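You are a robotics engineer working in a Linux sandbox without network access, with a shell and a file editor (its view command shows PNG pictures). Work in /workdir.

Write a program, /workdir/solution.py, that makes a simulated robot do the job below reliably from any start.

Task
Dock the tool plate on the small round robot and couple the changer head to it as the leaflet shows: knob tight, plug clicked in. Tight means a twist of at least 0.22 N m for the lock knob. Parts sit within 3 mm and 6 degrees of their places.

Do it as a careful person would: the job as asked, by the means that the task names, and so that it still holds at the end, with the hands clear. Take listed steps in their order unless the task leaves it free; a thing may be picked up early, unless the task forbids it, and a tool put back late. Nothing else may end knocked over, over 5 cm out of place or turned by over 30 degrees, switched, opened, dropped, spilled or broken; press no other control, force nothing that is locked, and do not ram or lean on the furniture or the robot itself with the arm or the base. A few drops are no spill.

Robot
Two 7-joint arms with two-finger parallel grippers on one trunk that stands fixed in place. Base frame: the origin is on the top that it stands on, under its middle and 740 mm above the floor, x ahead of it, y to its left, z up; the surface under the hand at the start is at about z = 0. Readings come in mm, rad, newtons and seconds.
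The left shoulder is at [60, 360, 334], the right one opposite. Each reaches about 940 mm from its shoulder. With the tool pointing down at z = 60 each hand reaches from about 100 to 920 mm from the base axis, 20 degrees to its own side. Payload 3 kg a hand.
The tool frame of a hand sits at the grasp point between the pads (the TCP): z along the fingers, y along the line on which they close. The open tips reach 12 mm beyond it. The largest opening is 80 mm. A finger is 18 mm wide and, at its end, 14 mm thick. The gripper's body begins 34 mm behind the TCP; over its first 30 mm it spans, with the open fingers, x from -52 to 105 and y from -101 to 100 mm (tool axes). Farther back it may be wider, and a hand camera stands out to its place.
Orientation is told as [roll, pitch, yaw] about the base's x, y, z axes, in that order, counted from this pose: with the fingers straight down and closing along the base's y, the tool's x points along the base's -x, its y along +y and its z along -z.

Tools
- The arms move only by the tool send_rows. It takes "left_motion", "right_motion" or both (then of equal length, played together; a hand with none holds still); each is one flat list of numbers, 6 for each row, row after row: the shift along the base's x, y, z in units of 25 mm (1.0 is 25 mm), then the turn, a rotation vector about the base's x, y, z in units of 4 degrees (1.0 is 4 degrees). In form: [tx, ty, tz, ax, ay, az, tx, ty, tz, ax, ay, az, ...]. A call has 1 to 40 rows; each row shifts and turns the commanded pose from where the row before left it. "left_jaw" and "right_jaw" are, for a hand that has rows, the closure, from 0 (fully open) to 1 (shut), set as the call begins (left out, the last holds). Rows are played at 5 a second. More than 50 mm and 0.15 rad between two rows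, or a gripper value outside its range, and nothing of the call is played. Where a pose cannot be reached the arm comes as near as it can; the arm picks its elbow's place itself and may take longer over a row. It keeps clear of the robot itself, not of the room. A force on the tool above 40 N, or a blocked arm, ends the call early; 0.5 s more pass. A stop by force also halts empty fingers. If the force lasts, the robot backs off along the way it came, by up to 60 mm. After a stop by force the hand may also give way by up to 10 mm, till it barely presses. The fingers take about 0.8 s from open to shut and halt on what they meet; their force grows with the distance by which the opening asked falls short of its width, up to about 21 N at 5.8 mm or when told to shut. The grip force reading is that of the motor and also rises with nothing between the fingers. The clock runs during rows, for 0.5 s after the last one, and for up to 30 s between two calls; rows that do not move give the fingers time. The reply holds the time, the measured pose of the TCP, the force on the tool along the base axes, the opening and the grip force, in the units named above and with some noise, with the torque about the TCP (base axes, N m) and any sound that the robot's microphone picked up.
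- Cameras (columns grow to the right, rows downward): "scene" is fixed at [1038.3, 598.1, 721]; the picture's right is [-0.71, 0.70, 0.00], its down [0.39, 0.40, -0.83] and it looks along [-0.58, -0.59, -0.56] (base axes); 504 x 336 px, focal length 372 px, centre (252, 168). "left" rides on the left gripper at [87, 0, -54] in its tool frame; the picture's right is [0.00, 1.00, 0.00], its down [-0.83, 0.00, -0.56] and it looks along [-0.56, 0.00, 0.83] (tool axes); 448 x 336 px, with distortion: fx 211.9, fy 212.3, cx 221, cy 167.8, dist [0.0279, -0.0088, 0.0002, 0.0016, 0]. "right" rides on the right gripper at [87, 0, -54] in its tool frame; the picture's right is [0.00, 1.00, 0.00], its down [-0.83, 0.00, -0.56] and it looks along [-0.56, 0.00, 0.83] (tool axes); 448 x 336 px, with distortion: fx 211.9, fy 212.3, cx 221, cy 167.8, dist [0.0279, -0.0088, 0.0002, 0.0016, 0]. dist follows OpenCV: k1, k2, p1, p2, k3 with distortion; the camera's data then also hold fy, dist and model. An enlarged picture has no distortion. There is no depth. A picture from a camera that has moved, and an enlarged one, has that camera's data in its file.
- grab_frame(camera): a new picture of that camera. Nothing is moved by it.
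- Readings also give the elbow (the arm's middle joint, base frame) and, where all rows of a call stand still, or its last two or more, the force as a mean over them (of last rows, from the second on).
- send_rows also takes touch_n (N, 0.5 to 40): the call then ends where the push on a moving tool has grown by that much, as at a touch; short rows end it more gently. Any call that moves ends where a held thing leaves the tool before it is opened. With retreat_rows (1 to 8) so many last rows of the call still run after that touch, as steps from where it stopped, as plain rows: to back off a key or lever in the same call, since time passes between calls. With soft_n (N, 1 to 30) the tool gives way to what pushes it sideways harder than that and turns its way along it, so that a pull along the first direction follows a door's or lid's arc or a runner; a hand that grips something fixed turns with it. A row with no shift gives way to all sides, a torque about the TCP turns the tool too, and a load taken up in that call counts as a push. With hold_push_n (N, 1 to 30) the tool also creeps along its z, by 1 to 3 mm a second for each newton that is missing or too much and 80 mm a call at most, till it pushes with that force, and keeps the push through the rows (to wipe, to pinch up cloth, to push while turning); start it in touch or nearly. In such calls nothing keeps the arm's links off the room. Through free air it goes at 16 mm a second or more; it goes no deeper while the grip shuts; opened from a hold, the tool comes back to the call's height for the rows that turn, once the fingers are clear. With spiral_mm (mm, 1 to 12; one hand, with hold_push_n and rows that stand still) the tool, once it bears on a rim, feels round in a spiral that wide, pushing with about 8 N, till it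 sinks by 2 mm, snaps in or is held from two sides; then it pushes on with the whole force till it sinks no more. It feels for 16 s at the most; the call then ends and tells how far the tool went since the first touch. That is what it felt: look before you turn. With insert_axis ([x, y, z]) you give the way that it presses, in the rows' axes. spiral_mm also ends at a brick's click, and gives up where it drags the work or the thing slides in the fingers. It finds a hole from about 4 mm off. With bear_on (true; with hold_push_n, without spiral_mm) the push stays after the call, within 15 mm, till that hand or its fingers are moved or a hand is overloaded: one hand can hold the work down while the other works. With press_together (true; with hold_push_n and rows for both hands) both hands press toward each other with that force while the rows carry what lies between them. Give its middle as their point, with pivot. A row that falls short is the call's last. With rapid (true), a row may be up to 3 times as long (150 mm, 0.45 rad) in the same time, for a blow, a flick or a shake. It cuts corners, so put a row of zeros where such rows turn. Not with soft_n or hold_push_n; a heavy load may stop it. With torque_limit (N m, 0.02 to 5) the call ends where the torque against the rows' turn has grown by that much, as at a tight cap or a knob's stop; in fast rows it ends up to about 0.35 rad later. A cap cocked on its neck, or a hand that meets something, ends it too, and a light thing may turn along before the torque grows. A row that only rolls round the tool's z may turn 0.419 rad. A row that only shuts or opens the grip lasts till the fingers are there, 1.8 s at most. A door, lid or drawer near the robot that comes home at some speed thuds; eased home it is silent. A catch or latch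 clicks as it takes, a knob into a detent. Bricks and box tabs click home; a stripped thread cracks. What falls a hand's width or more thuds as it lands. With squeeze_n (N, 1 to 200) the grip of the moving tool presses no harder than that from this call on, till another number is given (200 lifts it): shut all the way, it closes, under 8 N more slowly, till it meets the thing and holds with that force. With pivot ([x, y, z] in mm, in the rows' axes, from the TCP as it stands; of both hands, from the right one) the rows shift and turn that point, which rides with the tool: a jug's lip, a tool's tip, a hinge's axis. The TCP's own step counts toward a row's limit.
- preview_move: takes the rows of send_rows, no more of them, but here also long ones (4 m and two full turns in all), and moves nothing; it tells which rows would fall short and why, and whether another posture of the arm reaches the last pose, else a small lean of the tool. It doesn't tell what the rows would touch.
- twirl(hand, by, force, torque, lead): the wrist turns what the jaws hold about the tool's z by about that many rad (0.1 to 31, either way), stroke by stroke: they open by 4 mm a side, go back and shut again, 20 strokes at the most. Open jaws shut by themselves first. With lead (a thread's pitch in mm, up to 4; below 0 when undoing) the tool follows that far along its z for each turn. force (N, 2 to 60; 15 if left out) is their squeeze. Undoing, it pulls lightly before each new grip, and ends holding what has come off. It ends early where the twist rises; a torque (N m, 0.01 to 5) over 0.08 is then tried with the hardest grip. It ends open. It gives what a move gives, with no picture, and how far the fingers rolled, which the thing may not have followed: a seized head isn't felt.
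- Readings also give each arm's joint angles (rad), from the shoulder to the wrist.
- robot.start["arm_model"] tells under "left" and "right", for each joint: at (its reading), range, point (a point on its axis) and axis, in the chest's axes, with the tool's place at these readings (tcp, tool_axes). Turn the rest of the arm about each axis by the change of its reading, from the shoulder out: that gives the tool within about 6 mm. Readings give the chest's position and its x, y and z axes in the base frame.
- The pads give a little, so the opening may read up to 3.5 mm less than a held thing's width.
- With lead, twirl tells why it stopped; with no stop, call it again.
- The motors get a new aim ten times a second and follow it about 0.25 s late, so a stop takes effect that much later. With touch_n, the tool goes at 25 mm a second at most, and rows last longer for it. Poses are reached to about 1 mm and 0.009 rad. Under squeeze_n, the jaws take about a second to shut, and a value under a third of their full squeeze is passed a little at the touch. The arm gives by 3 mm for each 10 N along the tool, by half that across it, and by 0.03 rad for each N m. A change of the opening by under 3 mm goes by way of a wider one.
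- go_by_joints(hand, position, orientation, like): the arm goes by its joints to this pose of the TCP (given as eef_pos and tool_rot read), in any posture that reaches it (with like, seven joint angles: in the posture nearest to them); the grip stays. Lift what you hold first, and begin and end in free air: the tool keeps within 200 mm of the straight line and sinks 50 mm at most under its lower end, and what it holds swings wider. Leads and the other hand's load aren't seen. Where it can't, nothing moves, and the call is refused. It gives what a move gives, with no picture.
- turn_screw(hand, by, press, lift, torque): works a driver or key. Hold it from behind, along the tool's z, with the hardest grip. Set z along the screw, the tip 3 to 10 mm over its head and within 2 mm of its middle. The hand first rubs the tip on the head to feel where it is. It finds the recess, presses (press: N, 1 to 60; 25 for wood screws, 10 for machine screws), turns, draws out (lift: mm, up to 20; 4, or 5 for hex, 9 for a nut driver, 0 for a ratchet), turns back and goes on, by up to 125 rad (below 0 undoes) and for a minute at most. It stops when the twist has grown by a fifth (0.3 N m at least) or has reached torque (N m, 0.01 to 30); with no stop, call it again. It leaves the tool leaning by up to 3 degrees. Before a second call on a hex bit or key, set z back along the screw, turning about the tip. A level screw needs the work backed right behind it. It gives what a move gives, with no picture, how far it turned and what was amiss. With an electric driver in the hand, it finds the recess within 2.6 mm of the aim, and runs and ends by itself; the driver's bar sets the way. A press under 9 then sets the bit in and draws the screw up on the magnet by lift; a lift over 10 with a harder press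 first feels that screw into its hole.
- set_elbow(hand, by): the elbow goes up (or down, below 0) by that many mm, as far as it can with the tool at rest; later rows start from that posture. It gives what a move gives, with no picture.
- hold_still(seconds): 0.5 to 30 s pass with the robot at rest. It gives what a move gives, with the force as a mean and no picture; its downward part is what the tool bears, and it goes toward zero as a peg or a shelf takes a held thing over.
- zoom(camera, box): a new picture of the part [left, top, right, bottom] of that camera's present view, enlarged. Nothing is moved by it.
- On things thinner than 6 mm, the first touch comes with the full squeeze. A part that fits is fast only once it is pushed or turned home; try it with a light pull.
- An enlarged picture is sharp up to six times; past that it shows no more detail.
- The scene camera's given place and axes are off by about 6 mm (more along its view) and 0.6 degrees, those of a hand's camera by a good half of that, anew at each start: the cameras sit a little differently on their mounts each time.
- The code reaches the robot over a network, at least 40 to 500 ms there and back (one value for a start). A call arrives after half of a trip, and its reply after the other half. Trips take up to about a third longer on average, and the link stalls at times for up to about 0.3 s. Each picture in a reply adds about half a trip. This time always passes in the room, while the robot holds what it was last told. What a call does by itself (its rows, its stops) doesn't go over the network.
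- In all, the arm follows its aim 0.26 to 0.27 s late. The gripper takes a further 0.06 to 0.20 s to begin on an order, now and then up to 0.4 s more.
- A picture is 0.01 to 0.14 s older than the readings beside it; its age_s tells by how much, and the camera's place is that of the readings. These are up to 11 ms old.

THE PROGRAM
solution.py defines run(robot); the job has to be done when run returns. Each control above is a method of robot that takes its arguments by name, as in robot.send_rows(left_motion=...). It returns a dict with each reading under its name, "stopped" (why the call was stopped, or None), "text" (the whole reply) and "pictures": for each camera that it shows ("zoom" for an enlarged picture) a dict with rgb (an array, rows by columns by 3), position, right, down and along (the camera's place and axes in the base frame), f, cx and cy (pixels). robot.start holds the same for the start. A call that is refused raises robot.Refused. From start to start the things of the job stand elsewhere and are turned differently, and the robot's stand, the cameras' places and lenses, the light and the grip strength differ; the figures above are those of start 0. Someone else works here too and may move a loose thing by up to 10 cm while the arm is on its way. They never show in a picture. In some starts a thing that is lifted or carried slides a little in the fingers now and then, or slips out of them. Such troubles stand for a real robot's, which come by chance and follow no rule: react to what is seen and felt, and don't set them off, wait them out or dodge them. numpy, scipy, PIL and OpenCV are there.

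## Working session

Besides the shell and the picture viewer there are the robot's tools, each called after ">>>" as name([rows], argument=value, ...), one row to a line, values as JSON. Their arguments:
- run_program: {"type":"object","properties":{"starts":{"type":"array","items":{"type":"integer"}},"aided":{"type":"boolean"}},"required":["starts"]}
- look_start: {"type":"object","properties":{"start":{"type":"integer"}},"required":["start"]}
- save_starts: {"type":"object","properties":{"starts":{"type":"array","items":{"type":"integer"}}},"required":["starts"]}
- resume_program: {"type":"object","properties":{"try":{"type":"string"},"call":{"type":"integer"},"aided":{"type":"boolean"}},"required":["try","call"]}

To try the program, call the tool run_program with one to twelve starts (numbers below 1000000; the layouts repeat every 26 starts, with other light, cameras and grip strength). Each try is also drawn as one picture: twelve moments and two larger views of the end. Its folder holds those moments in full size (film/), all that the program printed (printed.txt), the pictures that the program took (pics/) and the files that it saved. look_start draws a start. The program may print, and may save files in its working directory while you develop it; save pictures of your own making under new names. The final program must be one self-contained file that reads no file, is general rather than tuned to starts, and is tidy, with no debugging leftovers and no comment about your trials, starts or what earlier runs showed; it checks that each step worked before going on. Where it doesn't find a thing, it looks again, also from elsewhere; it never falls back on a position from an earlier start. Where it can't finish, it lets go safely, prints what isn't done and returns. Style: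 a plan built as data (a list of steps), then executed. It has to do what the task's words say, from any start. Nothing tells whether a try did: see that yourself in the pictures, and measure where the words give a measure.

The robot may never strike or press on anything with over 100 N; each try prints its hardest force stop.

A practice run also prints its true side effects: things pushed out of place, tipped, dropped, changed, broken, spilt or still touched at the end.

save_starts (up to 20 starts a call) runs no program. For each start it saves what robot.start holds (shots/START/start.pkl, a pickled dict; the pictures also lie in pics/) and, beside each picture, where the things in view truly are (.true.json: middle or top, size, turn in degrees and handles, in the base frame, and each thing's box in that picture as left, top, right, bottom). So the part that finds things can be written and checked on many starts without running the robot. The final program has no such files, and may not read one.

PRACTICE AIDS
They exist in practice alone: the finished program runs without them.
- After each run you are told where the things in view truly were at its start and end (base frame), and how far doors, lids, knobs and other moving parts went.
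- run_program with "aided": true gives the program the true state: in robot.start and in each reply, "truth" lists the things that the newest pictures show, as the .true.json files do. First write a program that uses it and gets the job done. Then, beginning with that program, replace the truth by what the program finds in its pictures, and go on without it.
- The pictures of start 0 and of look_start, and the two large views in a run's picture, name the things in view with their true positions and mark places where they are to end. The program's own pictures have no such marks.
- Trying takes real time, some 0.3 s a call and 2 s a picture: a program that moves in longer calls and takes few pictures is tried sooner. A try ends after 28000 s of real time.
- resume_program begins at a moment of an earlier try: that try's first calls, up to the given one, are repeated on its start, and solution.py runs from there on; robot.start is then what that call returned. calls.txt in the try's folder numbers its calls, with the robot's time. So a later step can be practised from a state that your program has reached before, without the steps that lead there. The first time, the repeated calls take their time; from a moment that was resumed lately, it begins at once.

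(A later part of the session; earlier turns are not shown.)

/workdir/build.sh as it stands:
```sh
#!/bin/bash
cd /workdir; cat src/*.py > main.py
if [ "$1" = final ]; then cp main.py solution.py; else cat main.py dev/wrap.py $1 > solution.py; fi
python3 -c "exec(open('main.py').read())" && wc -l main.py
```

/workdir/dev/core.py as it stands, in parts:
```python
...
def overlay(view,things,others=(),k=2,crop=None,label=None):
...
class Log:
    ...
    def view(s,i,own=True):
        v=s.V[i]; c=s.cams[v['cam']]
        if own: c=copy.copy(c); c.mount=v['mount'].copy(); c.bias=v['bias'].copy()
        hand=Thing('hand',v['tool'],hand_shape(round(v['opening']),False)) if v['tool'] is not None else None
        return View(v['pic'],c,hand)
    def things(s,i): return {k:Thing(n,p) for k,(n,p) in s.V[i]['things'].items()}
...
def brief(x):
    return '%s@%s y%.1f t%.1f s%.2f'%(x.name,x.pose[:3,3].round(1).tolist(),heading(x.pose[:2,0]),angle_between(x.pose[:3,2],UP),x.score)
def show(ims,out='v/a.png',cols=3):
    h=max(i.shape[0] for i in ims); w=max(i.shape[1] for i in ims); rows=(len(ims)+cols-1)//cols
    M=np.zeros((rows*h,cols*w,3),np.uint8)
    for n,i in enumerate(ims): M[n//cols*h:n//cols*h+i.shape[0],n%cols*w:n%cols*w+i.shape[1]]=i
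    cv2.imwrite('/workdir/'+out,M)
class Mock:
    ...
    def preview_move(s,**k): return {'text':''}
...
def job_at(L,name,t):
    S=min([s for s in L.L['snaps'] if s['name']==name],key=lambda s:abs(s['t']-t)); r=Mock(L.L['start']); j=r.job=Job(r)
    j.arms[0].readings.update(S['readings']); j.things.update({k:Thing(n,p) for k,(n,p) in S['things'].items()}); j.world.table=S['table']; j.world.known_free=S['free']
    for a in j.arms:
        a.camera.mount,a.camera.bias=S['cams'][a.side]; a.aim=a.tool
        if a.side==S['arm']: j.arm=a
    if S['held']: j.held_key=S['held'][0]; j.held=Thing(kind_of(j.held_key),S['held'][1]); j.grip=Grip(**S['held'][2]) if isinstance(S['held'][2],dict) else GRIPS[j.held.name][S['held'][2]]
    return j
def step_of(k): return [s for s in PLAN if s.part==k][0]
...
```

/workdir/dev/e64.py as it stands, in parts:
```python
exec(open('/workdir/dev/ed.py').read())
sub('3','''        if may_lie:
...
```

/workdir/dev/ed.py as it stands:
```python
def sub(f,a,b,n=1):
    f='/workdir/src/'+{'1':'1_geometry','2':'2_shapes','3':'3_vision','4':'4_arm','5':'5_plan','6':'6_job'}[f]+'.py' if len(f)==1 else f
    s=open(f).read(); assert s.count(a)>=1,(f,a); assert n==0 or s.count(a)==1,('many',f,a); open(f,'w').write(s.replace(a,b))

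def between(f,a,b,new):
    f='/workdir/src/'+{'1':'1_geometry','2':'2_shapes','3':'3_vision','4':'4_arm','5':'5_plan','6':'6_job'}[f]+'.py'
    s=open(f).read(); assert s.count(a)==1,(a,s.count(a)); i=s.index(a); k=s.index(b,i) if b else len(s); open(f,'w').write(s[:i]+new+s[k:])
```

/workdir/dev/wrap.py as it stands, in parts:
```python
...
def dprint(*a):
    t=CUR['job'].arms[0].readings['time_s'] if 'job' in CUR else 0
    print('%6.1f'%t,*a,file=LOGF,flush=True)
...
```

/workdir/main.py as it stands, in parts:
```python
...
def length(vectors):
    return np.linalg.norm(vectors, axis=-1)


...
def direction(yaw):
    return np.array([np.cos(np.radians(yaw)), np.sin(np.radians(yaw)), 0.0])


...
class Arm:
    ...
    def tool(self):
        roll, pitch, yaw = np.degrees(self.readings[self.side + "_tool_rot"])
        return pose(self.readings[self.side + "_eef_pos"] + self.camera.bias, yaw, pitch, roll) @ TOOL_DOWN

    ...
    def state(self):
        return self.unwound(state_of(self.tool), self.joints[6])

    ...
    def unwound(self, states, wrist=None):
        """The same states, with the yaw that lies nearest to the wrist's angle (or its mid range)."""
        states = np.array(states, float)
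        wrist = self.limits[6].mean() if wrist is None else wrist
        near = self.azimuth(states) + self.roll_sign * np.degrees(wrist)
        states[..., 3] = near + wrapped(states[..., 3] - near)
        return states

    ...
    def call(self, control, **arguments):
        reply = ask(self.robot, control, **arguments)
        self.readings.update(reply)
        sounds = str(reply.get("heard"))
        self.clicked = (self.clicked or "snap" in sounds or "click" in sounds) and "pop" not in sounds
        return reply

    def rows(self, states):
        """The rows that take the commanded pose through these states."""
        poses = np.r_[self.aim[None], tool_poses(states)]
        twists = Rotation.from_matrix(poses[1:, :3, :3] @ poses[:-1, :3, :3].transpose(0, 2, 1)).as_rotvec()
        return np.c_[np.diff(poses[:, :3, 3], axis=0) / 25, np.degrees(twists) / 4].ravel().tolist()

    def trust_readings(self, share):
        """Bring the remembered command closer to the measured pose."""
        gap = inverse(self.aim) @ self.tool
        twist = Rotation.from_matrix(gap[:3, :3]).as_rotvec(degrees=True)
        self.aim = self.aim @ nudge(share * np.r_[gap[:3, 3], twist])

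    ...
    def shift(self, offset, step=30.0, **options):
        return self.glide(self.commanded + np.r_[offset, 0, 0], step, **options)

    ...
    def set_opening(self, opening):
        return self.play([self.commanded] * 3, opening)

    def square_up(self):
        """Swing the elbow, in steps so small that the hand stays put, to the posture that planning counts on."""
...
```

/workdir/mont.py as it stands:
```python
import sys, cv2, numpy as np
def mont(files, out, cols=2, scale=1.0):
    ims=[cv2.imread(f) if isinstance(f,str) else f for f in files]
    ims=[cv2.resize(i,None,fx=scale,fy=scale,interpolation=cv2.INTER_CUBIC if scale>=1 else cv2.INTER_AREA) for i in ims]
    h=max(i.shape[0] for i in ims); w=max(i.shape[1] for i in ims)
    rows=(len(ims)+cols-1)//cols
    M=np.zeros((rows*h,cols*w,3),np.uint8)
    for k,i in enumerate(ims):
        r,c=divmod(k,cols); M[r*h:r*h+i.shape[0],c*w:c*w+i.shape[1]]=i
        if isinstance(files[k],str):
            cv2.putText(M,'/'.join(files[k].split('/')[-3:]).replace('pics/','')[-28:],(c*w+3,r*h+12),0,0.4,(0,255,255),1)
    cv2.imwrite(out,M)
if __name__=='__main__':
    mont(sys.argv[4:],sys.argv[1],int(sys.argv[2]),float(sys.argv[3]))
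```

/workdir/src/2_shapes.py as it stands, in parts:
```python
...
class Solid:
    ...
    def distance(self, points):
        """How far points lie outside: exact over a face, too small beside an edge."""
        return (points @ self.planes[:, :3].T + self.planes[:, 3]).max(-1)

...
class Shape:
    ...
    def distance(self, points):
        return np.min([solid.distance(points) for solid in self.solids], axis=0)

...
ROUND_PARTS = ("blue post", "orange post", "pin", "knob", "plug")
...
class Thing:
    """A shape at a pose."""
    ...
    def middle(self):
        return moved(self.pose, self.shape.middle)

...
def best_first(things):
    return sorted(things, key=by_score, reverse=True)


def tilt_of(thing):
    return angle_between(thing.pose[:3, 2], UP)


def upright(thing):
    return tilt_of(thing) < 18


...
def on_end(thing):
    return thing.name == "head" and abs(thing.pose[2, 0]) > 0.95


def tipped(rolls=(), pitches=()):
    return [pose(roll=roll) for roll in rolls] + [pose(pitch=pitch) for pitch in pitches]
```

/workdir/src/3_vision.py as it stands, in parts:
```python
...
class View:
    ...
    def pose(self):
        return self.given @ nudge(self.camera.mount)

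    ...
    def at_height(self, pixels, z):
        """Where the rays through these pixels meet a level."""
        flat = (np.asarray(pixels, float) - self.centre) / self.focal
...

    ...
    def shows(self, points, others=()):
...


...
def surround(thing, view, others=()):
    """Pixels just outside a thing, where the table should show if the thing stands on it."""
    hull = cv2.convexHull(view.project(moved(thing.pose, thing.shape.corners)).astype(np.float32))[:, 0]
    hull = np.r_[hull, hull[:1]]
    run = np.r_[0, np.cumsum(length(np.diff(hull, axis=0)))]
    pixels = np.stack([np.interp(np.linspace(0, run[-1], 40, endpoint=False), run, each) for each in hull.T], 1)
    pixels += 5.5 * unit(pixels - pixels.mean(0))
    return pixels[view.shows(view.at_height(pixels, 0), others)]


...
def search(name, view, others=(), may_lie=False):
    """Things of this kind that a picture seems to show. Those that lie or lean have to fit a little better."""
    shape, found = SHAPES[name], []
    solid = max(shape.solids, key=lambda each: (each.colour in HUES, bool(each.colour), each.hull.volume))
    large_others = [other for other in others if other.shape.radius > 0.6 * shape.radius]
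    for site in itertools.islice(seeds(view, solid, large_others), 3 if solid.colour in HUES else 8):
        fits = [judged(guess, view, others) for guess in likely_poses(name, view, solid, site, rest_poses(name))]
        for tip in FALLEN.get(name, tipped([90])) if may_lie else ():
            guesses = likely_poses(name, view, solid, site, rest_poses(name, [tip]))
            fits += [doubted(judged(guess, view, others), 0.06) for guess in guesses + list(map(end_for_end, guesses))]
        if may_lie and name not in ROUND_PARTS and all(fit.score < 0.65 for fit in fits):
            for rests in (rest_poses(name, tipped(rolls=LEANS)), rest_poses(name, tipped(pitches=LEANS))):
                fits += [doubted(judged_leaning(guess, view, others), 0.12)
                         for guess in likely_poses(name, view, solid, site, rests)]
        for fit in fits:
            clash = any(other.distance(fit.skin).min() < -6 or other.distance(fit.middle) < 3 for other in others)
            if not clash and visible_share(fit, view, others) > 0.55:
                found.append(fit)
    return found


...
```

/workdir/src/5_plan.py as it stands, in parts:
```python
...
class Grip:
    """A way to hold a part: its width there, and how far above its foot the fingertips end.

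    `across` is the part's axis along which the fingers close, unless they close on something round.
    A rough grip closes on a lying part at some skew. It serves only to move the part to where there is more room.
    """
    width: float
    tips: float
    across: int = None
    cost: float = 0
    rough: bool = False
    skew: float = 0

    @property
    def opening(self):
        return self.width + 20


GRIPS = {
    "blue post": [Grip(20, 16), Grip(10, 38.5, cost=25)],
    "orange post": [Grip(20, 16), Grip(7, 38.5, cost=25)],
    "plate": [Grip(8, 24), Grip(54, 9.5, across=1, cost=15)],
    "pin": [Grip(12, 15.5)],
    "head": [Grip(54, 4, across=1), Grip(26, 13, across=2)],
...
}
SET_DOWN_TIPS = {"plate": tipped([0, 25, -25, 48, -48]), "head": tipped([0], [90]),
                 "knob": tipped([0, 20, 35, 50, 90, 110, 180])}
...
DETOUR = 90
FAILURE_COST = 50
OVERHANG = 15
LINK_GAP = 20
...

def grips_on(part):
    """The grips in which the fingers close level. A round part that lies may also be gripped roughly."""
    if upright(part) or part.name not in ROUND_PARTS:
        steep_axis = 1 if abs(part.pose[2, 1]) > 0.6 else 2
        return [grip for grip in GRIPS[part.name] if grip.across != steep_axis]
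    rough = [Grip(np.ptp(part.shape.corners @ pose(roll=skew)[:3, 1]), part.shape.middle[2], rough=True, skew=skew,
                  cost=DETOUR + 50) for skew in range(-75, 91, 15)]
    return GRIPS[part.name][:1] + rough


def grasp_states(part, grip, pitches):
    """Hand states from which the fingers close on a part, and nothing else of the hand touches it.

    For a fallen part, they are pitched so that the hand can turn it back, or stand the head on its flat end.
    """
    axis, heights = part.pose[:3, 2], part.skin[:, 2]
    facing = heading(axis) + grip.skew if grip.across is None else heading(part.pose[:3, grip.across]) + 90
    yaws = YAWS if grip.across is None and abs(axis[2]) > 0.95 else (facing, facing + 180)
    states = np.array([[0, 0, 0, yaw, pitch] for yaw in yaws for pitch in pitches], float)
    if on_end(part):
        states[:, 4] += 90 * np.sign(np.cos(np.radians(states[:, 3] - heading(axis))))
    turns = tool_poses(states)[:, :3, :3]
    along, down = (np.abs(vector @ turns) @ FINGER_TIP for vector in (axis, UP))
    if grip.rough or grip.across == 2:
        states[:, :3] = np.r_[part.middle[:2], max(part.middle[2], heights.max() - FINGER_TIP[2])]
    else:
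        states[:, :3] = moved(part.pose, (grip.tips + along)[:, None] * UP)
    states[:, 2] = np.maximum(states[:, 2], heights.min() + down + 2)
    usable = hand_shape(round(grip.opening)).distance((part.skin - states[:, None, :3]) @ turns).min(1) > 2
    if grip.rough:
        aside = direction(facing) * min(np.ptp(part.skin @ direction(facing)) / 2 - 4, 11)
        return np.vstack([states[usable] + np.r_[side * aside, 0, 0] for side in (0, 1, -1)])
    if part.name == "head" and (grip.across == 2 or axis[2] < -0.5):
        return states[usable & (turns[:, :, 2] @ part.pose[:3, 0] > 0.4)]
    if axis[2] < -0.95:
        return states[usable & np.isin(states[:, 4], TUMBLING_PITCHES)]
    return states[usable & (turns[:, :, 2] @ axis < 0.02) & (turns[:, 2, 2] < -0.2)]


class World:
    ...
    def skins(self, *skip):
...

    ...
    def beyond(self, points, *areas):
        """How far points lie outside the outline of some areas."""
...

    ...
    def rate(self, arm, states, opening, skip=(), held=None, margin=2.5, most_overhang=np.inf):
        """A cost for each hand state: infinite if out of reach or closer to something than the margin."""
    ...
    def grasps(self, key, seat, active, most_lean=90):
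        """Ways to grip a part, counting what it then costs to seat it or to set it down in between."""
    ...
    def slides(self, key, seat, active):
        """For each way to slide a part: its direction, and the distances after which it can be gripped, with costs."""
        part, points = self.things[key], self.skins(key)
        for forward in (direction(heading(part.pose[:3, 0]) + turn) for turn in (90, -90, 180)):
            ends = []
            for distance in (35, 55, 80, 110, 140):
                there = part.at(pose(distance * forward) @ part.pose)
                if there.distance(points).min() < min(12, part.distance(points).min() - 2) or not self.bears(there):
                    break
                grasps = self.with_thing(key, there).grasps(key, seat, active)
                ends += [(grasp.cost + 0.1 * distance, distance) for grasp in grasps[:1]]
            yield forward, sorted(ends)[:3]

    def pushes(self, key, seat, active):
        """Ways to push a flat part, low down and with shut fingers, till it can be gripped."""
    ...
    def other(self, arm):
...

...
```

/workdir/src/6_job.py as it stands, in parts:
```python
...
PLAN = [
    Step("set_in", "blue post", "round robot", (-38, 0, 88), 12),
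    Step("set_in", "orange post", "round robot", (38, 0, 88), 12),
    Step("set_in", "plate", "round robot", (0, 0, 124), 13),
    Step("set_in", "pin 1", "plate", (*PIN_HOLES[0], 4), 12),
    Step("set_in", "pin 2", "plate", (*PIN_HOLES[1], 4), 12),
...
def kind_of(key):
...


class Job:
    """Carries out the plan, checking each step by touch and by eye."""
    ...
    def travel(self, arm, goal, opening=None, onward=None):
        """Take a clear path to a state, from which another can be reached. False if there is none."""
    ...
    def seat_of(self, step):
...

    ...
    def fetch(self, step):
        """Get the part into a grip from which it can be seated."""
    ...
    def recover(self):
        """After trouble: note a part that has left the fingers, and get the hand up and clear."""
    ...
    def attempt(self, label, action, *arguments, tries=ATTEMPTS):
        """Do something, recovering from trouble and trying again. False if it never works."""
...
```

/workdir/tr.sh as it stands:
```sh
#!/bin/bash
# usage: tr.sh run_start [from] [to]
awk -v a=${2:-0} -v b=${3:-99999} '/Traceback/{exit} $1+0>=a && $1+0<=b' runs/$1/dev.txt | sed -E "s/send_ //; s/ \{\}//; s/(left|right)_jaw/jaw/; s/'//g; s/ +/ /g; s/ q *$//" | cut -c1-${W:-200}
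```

```bash
cd /workdir; cat > dev/throw.py <<'E'

# ======================= DEV: drop the head with a tilt, then fetch it
def _run(spy):
    seed=int(abs(spy.start['left_eef_pos'][0])*1000+abs(spy.start['right_eef_pos'][1])*10+spy.start['pictures']['scene']['rgb'].sum()%997); rng=np.random.default_rng(seed)
    key='head'; step=step_=[s for s in PLAN if s.part==key][0]
    job=Job(spy)
    def truth():
        return [(x['centre'],x['tilt']) for x in job.scene.robot.zoom(camera='scene',box=[0,0,504,336])['truth']+job.scene.robot.zoom(camera=job.arm.side,box=[2,2,446,334])['truth'] if kind_of(key) in x['name']][:1]
    try:
        job.attempt('survey',job.prepare,tries=3)
        job.things['spare']=job.things.pop('plate'); job.things['plate']=Thing('plate',job.seat_of(PLAN[2])); bad=0
        for n in range(9):
            t0=job.arm.readings['time_s']
            ok=job.attempt(key,lambda:job.held or job.fetch(step),tries=6); print('fetch',ok,'%.0f s'%(job.arm.readings['time_s']-t0),[t for _,t in truth()],end='; ')
            if not ok or n==8 or bad==2: break
            def drop():
                arm=job.arm
                for _ in range(400):
                    c=job.centre+rng.uniform(220,330)*direction(rng.uniform(0,360))
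                    if c[1]*np.sign(arm.shoulder[1])<-100 or length(c[:2])<380 or job.world.beyond(c,job.world.table)>-190 or length(job.world.skins(key)[:,:2]-c[:2]).min()<80: continue
                    goal=arm.unwound([*c[:2],rng.uniform(190,230),rng.uniform(0,360),0])
                    if not np.isfinite(job.world.rate(arm,goal[None],arm.opening,[key],job.held,5,10)[0]) or not job.travel(arm,goal): continue
                    ax=arm.tool[:3,0]*(1,1,0); ang=rng.choice([-1,1])*rng.uniform(35,62); rows=np.array([[0,0,0,*(ax*ang/32)]]*8); m=arm.side+'_motion'
                    if 'fall short' in spy.preview_move(**{m:rows.ravel().tolist()})['text']: continue
                    dprint('FORCED DROP',key,arm.state.round(),ang)
                    arm.call('send_rows',**{m:rows.ravel().tolist()}); arm.call('send_rows',**{m:[0]*24,arm.side+'_jaw':0.0}); arm.call('send_rows',**{m:[0]*6})
                    arm.call('send_rows',**{m:(-rows).ravel().tolist()}); arm.trust_readings(1.0); arm.set_opening(0); arm.square_up(); job.recover(); job.last_seen[key]=c; return
                print('no drop place')
            try: drop()
            except Trouble as t: print('drop:',t); job.recover()
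            T=truth(); bad+=bool(T and T[0][1]>45); print('dropped',T if T and T[0][1]>10 else '')
    finally:
        job.attempt("hands free", job.lay_aside, tries=3); job.attempt("hands clear", job.stand_back, tries=2)
E
./build.sh dev/throw.py
```

```text
2180 main.py
```

>>> run_program(starts=[184,185,186,196], aided=true)

```text
start 184: the program ran to its end; ended at 415 s after 201 calls; force stops 0; side effects: none; picture: runs/030_start184/film.png
truly, at the start (base frame, mm): blue rest post middle [525.0, 357.0, 25.0], turned -151.0 degrees; orange rest post middle [241.0, 66.0, 25.0], turned -159.0 degrees; oval tool plate middle [348.0, -291.0, 27.0], turned -128.0 degrees; guide pin middle [498.0, 124.0, 18.0], turned 18.0 degrees; guide pin middle [343.0, 352.0, 18.0], turned 138.0 degrees; changer head middle [575.0, -292.0, 13.0], turned -57.0 degrees; lock knob middle [144.0, 34.0, 9.0], turned 85.0 degrees; code plug middle [551.0, 134.0, 22.0], turned -10.0 degrees; small round robot middle [430.0, -50.0, 50.0], turned -90.0 degrees; peg holder middle [410.0, 220.0, 9.0], turned -90.0 degrees; leaflet middle [715.0, 309.0, 133.0], turned -93.0 degrees
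truly, at the end (base frame, mm): blue rest post middle [525.0, 357.0, 25.0], turned -151.0 degrees; orange rest post middle [241.0, 66.0, 25.0], turned -159.0 degrees; oval tool plate middle [348.0, -291.0, 27.0], turned -128.0 degrees; guide pin middle [498.0, 124.0, 18.0], turned 18.0 degrees; guide pin middle [343.0, 352.0, 18.0], turned 138.0 degrees; changer head middle [472.0, -204.0, 13.0], turned -152.0 degrees; lock knob middle [144.0, 34.0, 9.0], turned 85.0 degrees; code plug middle [551.0, 134.0, 22.0], turned -10.0 degrees; small round robot middle [430.0, -50.0, 50.0], turned -90.0 degrees; peg holder middle [410.0, 220.0, 9.0], turned -90.0 degrees
fetch True 42 s [0]; dropped [([472.0, -204.0, 13.0], 180)]
head: the head is out of reach
head: the head is out of reach
head: the head is not to be seen
fetch False 285 s [180]; cpu 231 s 276 MB

start 185: the program ran to its end; ended at 772 s after 326 calls; force stops 0; side effects: none; picture: runs/030_start185/film.png
truly, at the start (base frame, mm): blue rest post middle [689.0, 96.0, 25.0], turned -78.0 degrees; orange rest post middle [754.0, -186.0, 25.0], turned -28.0 degrees; oval tool plate middle [507.0, 152.0, 27.0], turned -153.0 degrees; guide pin middle [757.0, -137.0, 18.0], turned -165.0 degrees; guide pin middle [776.0, 49.0, 18.0], turned -31.0 degrees; changer head middle [269.0, -46.0, 13.0], turned 54.0 degrees; lock knob middle [672.0, -208.0, 9.0], turned 147.0 degrees; code plug middle [620.0, 123.0, 22.0], turned -131.0 degrees; small round robot middle [500.0, -80.0, 50.0], turned -180.0 degrees; leaflet middle [741.0, -386.0, 133.0], turned -173.0 degrees; peg holder middle [770.0, -60.0, 9.0], turned -180.0 degrees
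truly, at the end (base frame, mm): blue rest post middle [689.0, 96.0, 25.0], turned -78.0 degrees; orange rest post middle [754.0, -186.0, 25.0], turned -28.0 degrees; oval tool plate middle [498.0, 150.0, 27.0], turned -154.0 degrees; guide pin middle [757.0, -137.0, 18.0], turned -165.0 degrees; guide pin middle [776.0, 49.0, 18.0], turned -31.0 degrees; changer head middle [596.0, 153.0, 30.0], turned 153.0 degrees; lock knob middle [672.0, -208.0, 9.0], turned 147.0 degrees; code plug middle [607.0, 99.0, 9.0], turned 153.0 degrees; leaflet middle [741.0, -386.0, 133.0], turned -173.0 degrees; small round robot middle [500.0, -80.0, 50.0], turned -180.0 degrees
fetch True 41 s [0]; dropped 
fetch True 28 s [0]; dropped [([596.0, 153.0, 30.0], 90)]
head: the head is not to be seen
head: the head is not to be seen
fetch False 586 s [90]; cpu 442 s 280 MB

start 186: the program ran to its end; ended at 484 s after 234 calls; force stops 0; side effects: none; picture: runs/030_start186/film.png
truly, at the start (base frame, mm): blue rest post middle [499.0, -17.0, 25.0], turned -69.0 degrees; orange rest post middle [173.0, -120.0, 25.0], turned 177.0 degrees; oval tool plate middle [320.0, -400.0, 27.0], turned -75.0 degrees; guide pin middle [252.0, 43.0, 18.0], turned 161.0 degrees; guide pin middle [490.0, 146.0, 18.0], turned 177.0 degrees; changer head middle [489.0, -487.0, 13.0], turned -37.0 degrees; lock knob middle [150.0, -192.0, 9.0], turned 64.0 degrees; code plug middle [440.0, 59.0, 22.0], turned 35.0 degrees; leaflet middle [669.0, -50.0, 133.0], turned -103.0 degrees; small round robot middle [380.0, -200.0, 50.0], turned -90.0 degrees; peg holder middle [360.0, 70.0, 9.0], turned -90.0 degrees
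truly, at the end (base frame, mm): blue rest post middle [499.0, -17.0, 25.0], turned -69.0 degrees; orange rest post middle [173.0, -120.0, 25.0], turned 177.0 degrees; oval tool plate middle [294.0, -396.0, 27.0], turned -114.0 degrees; guide pin middle [252.0, 43.0, 18.0], turned 161.0 degrees; guide pin middle [490.0, 146.0, 18.0], turned 177.0 degrees; changer head middle [386.0, -433.0, 13.0], turned -83.0 degrees; lock knob middle [150.0, -192.0, 9.0], turned 64.0 degrees; code plug middle [440.0, 59.0, 22.0], turned 35.0 degrees
fetch True 42 s [0]; dropped 
fetch True 27 s [0]; dropped [([386.0, -433.0, 13.0], 180)]
head: the head is out of reach
head: the head is out of reach
head: the head is out of reach
head: the head is not to be seen
fetch False 292 s [180]; cpu 253 s 280 MB

start 196: the program ran to its end; ended at 501 s after 222 calls; force stops 0; side effects: none; picture: runs/030_start196/film.png
truly, at the start (base frame, mm): blue rest post middle [377.0, 295.0, 25.0], turned 43.0 degrees; orange rest post middle [592.0, 139.0, 25.0], turned 99.0 degrees; oval tool plate middle [206.0, -302.0, 27.0], turned 33.0 degrees; guide pin middle [493.0, 7.0, 18.0], turned -44.0 degrees; guide pin middle [320.0, 53.0, 18.0], turned -61.0 degrees; changer head middle [542.0, -344.0, 13.0], turned -11.0 degrees; lock knob middle [251.0, -42.0, 9.0], turned 116.0 degrees; code plug middle [559.0, 220.0, 22.0], turned 47.0 degrees; small round robot middle [430.0, -150.0, 50.0], turned -90.0 degrees; leaflet middle [744.0, 159.0, 133.0], turned -93.0 degrees; peg holder middle [410.0, 120.0, 9.0], turned -90.0 degrees
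truly, at the end (base frame, mm): blue rest post middle [377.0, 295.0, 25.0], turned 43.0 degrees; orange rest post middle [592.0, 139.0, 25.0], turned 99.0 degrees; oval tool plate middle [206.0, -302.0, 27.0], turned 33.0 degrees; guide pin middle [493.0, 7.0, 18.0], turned -44.0 degrees; guide pin middle [320.0, 53.0, 18.0], turned -61.0 degrees; changer head middle [550.0, -545.0, 84.0], turned 65.0 degrees; lock knob middle [251.0, -42.0, 9.0], turned 116.0 degrees; code plug middle [559.0, 220.0, 22.0], turned 47.0 degrees; small round robot middle [430.0, -150.0, 50.0], turned -90.0 degrees; peg holder middle [410.0, 120.0, 9.0], turned -90.0 degrees; leaflet middle [744.0, 159.0, 133.0], turned -93.0 degrees
fetch True 49 s [0]; dropped [([623.0, -432.0, 13.0], 180)]
head: the head is not where it was
head: the head is not where it was
head: the head is not to be seen
fetch False 324 s [90]; cpu 189 s 273 MB
```

```bash
cd /workdir; W=170 ./tr.sh 030_start196 | awk '/FORCED/{f=1} f' | grep -E "=>|TROUBLE|set_down|let_go|TOUCH|look_again" -A1 | grep -v -E "^--|cpu [0-9.]+$^" | cut -c1-150 | head -50
cat > dev/a68.py <<'E'
exec(open('/workdir/dev/core.py').read())
L=Log('030_start196'); ims=[]
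for i,v in enumerate(L.V):
    t=[x for x in (v['truth'] or []) if 'head' in x['name']]
    if t and t[0]['centre'][2]>80 and t[0]['tilt']>80 and v['tag'].endswith(('inspect','look_again')):
        vw=L.view(i); T=L.things(i); h=T.pop('head',None); F=best_first(search('head',vw,list(T.values()),True)); print(i,v['tag'],h and brief(h),t[0]['centre'],[brief(f) for f in F[:1]])
        ims.append(overlay(vw,[h] if h else F[:1],k=1))
show(ims[:6])
E
python3 dev/a68.py
```

```text
 175.5 => inspect head@[624.7, -431.8, 26.0] y0.0 t180.0 s0.79 cpu 4.1
 175.5 => find cpu 8.8
 175.5 approach 55
 183.1 => approach right c109 [625.0, -432.0, 17.0, 180.0, 25.0] w54 dFalse cpu 0.2
 183.1 pick head right c109 [625.0, -432.0, 17.0, 180.0, 25.0] w54 dFalse
 183.1 look_again head
 183.1 pic 30 right
 183.1 => look_again head@[625.1, -432.7, 26.0] y0.1 t180.0 s0.79 cpu 0.3
 183.1 r 1 [626.2, -432.1, 63.8] [0.1, 25.1, -179.8] F [0.1, 0.8, -0.4] w 74.1
 190.7 look_again head
 190.7 pic 31 right
 190.7 => look_again head@[624.9, -432.4, 26.0] y0.1 t180.0 s0.87 cpu 0.2
 190.7 r 1 [624.4, -432.4, 16.5] [0.1, 25.1, -179.8] F [-0.7, -0.4, 0.0] w 74.1
 196.3 set_down head
 196.3 approach 30
 208.8 => approach right c3 [546.0, -546.0, 82.0, -0.0, -65.0] wNone dTrue cpu 0.9
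 208.8 look_in_hand
 208.8 => look_in_hand head@[4.8, 0.2, -8.7] y-0.2 t24.8 s0.83 lean 155.2 cpu 1.7
 208.8 r 17 {touch_n: 3} [547.1, -545.1, 82.6] [0.6, -65.1, -0.7] F [-0.1, -0.5, -4.4] w 53.8 q [-0.6, 0.4, 0.1, 2.5, 2.6, 0.9, -3.0] TOUCH 
 215.8 let_go 
 215.8 r 3 {jaw: 0.18} [546.1, -545.3, 82.6] [-0.5, -65.3, 0.3] F [-0.1, 1.1, -0.1] w 65.8
 218.9 => set_down cpu 4.7
 218.9 find head
 231.8 => approach right c21 [555.0, -546.0, 82.0, 180.0, -65.0] w54 dTrue cpu 1.3
 231.8 pick head right c21 [555.0, -546.0, 82.0, 180.0, -65.0] w54 dTrue
 231.8 look_again head
 231.8 pic 33 right
 231.8 TROUBLE look_again the head is not where it was
 231.8 TROUBLE pick the head is not where it was
 231.8 TROUBLE fetch the head is not where it was
 231.8 recover
 250.5 => inspect head@[536.6, -544.9, 81.8] y0.0 t90.0 s0.61 cpu 5.6
 250.5 => find cpu 16.2
 250.5 approach 55
 260.2 => approach right c20 [555.0, -545.0, 82.0, 180.0, -65.0] w54 dTrue cpu 0.3
 260.2 pick head right c20 [555.0, -545.0, 82.0, 180.0, -65.0] w54 dTrue
 260.2 look_again head
 260.2 pic 37 right
 260.2 TROUBLE look_again the head is not where it was
 260.2 TROUBLE pick the head is not where it was
 260.2 TROUBLE fetch the head is not where it was
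 260.2 recover
 278.4 => inspect NOT THERE cpu 6.6
 278.4 r 13 {jaw: 0.0} [524.4, -588.5, 321.1] [0.0, -0.3, 59.2] F [-0.2, 0.0, 0.0] w 80.2 q [-0.5, -0.1, 0.1, 2.2, 0.0, 1.0, -1.5] 
 461.3 => inspect NOT THERE cpu 10.9
 461.3 survey 1.4210854715202004e-14 430 400
 487.7 TROUBLE find the head is not to be seen
 487.7 TROUBLE fetch the head is not to be seen
 487.7 pic 78 scene
33 fetch/pick/look_again head@[535.9, -545.8, 81.8] y0.0 t90.0 s0.00 [550.0, -545.0, 84.0] []
36 fetch/find/inspect None [550.0, -545.0, 84.0] ['head@[536.7, -544.9, 81.8] y0.0 t90.0 s0.70']
37 fetch/pick/look_again head@[536.6, -544.9, 81.8] y0.0 t90.0 s0.00 [550.0, -545.0, 84.0] []
40 fetch/find/inspect None [550.0, -545.0, 84.0] ['head@[536.6, -544.8, 81.8] y0.0 t90.0 s0.69']
73 fetch/find/inspect None [550.0, -545.0, 84.0] ['head@[536.9, -544.6, 81.8] y0.6 t90.0 s0.57']
```

View /workdir/v/a.png

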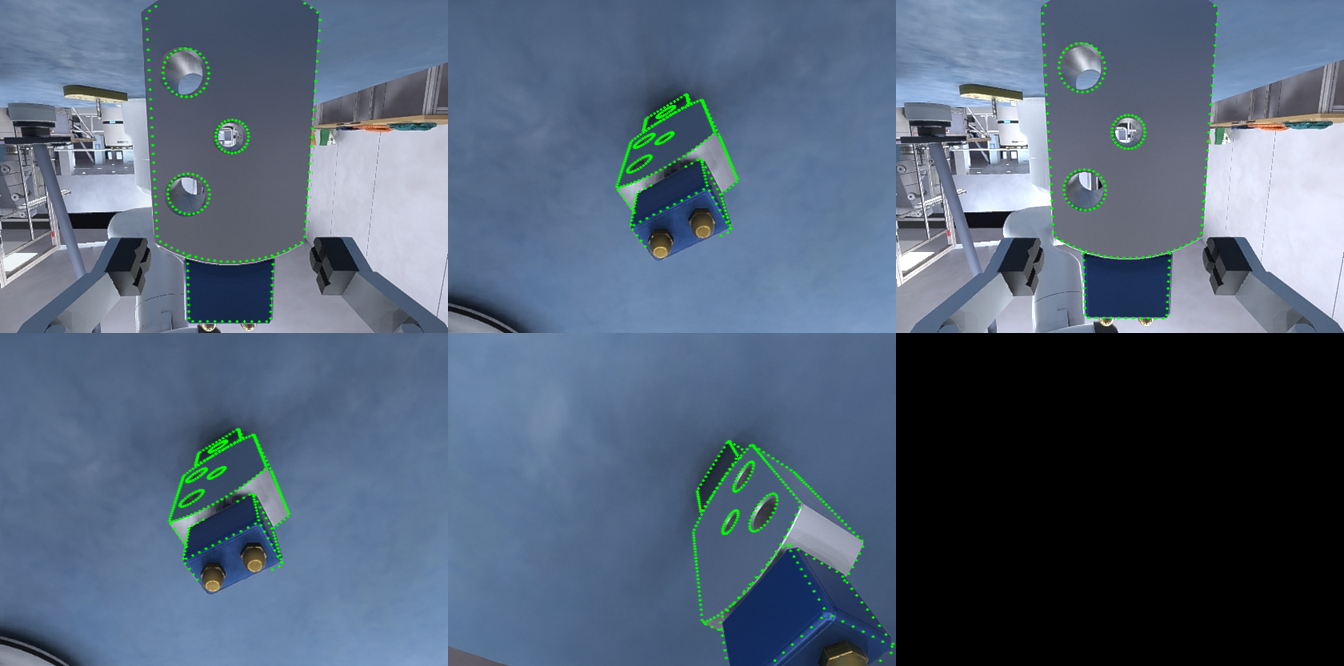

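```bash
cd /workdir; cat > dev/e65.py <<'E'
exec(open('/workdir/dev/ed.py').read())
sub('3','''    return pixels[view.shows(view.at_height(pixels, 0), others)]
''','''    spots = view.at_height(pixels, 0)
    return pixels[view.shows(spots, others) & (length(spots - thing.middle) < thing.shape.radius + 200)]
''')
between('5','def grips_on(part):','def grasp_states','''def grips_on(part):
    """The grips in which the fingers close level. A fallen part may also be gripped roughly."""
    steep_axis = 1 if abs(part.pose[2, 1]) > 0.6 else 2
    grips = [grip for grip in GRIPS[part.name] if grip.across != steep_axis]
    if part.name in ROUND_PARTS and not upright(part):
        return grips[:1] + [Grip(np.ptp(part.shape.corners @ pose(roll=skew)[:3, 1]), part.shape.middle[2], skew=skew,
                                 cost=ROUGH_COST, rough=True) for skew in range(-75, 91, 15)]
    if tilt_of(part) > 50 and part.name == "head" and not on_end(part):
        return grips + [replace(grips[0], cost=ROUGH_COST, rough=True)]
    return grips


''')
sub('5','FAILURE_COST = 50\n','ROUGH_COST = 140\nFAILURE_COST = 50\n')
sub('5','"head": tipped([0], [90]),','"head": tipped([0], [90]) + tipped([90, -90, 180]),')
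sub('5','for turn in (90, -90, 180)):','for turn in (90, -90, 180, 0)):')
sub('5','''    A rough grip closes on a lying part at some skew. It serves only to move the part to where there is more room.''','''    A rough grip on a fallen part, perhaps at some skew, serves only to move the part to where there is more room.''')
E
python3 dev/e65.py; ./build.sh dev/throw.py
cat > dev/a69.py <<'E'
exec(open('/workdir/dev/core.py').read())
st=step_of('head')
for run in ('030_start184','030_start186'):
    L=Log(run); j=job_at(L,'push_clear',0); w=j.world; print(run,brief(j.things['head']))
    G=j.grasps(st,w); print(len(G),[(c.arm.side,round(c.cost),c.state.round().tolist(),c.grip.rough) for c in G[:2]])
    t0=time.time(); print([(f.round(2).tolist(),e) for f,e in w.slides('head',j.seat_of(st),j.arm)]); P=w.pushes('head',j.seat_of(st),j.arm); print([(c.arm.side,round(c.cost),c.state.round().tolist(),c.shift.round()) for c in P[:2]],time.time()-t0)
L=Log('030_start185'); P=np.array([596,153,30.]); ims=[]
t0=[i for i,v in enumerate(L.V) if any('head' in x['name'] and x['tilt']>80 for x in v['truth'] or [])]
for i in t0[:26]:
    v=L.view(i); T=L.things(i); T.pop('head',None); oth=list(T.values())
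    if v.shows(P[None],oth)[0] and L.V[i]['cam']!='scene' and len(ims)<6:
        F=best_first(search('head',v,oth,True)); print(i,L.V[i]['tag'],[brief(f) for f in F[:2]]); ims.append(overlay(v,F[:1]+[T['plug']],k=1))
show(ims)
E
python3 dev/a69.py
```

```text
2184 main.py
030_start184 head@[470.3, -205.3, 26.0] y-151.8 t180.0 s0.00
0 []
[([0.47, -0.88, 0.0], [(np.float64(117.205634011333), 110), (np.float64(120.28823887051584), 140), (np.float64(123.46938325797674), 80)]), ([-0.47, 0.88, 0.0], []), ([0.88, 0.47, 0.0], [(np.float64(177.55565183580896), 140)]), ([-0.88, -0.47, 0.0], [])]
[] 12.93973970413208
030_start186 head@[386.1, -435.0, 26.0] y-82.8 t180.0 s0.00
0 []
[([0.99, 0.12, 0.0], [(np.float64(115.67421104506097), 80), (np.float64(117.670911158463), 55), (np.float64(117.82921596882288), 110)]), ([-0.99, -0.12, 0.0], []), ([-0.12, 0.99, 0.0], []), ([0.12, -0.99, 0.0], [(np.float64(116.43220018478723), 35), (np.float64(116.71245595513852), 80), (np.float64(117.16836572226048), 55)])]
[] 7.47352933883667
35  ['head@[640.2, 145.6, 26.7] y142.2 t90.0 s0.28', 'head@[624.9, 126.1, 26.7] y142.1 t90.0 s0.25']
36 fetch/find ['head@[606.1, 169.0, 26.7] y144.9 t90.0 s0.19', 'head@[592.9, 152.9, 25.2] y156.1 t18.3 s0.19']
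38 fetch/find ['head@[593.6, 158.0, 16.4] y149.9 t12.1 s0.27', 'head@[672.9, 175.9, 81.8] y-132.0 t90.0 s0.07']
39 fetch/find ['head@[626.7, 128.2, 26.7] y144.1 t90.0 s0.17', 'head@[636.1, 159.6, 44.4] y-170.9 t33.4 s0.15']
41 fetch/find/survey ['head@[592.1, 152.1, 26.7] y147.8 t90.0 s0.18', 'head@[607.5, 166.0, 26.0] y142.5 t180.0 s0.18']
46 fetch/find/survey ['head@[590.1, 145.8, 16.8] y156.8 t32.1 s0.27', 'head@[595.3, 165.2, -0.0] y143.3 t0.0 s0.26']
```

View /workdir/v/a.png

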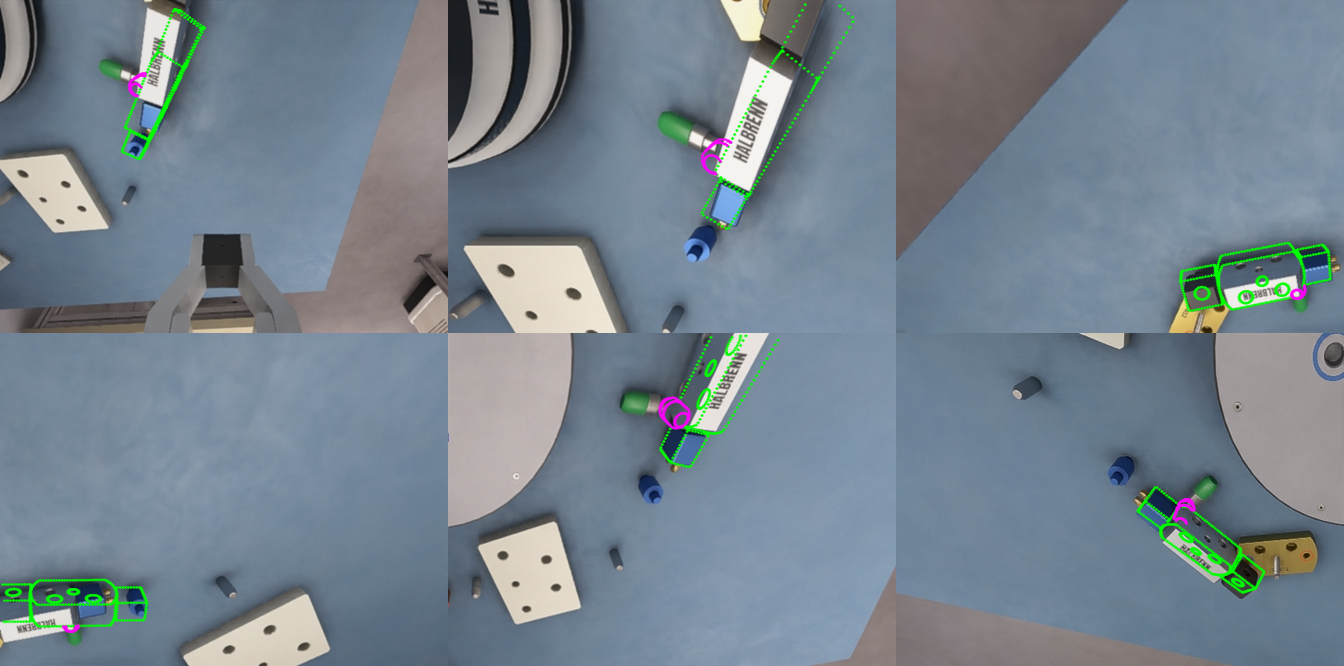

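```bash
cd /workdir; cat > dev/e66.py <<'E'
exec(open('/workdir/dev/ed.py').read())
sub('3','''            clash = any(other.distance(fit.skin).min() < -6 or other.distance(fit.middle) < 3 for other in others)
''','''            clash = any(other.distance(fit.skin).min() < -6 or other.distance(fit.middle) < 3 for other in large_others)
''')
s=open('/workdir/dev/throw.py').read()
s=s.replace("job.things['spare']=job.things.pop('plate'); job.things['plate']=Thing('plate',job.seat_of(PLAN[2])); bad=0","bad=0\n        for s in PLAN[:5]: job.attempt(s.part,getattr(job,s.action),s)")
s=s.replace("    finally:","        if job.held: print('seated',job.attempt(key,getattr(job,step.action),step),truth())\n    finally:").replace("c=job.centre+rng.uniform(220,330)","c=job.centre+rng.uniform(200,330)")
open('/workdir/dev/throw.py','w').write(s)
E
python3 dev/e66.py; ./build.sh dev/throw.py
```

```text
2184 main.py
```

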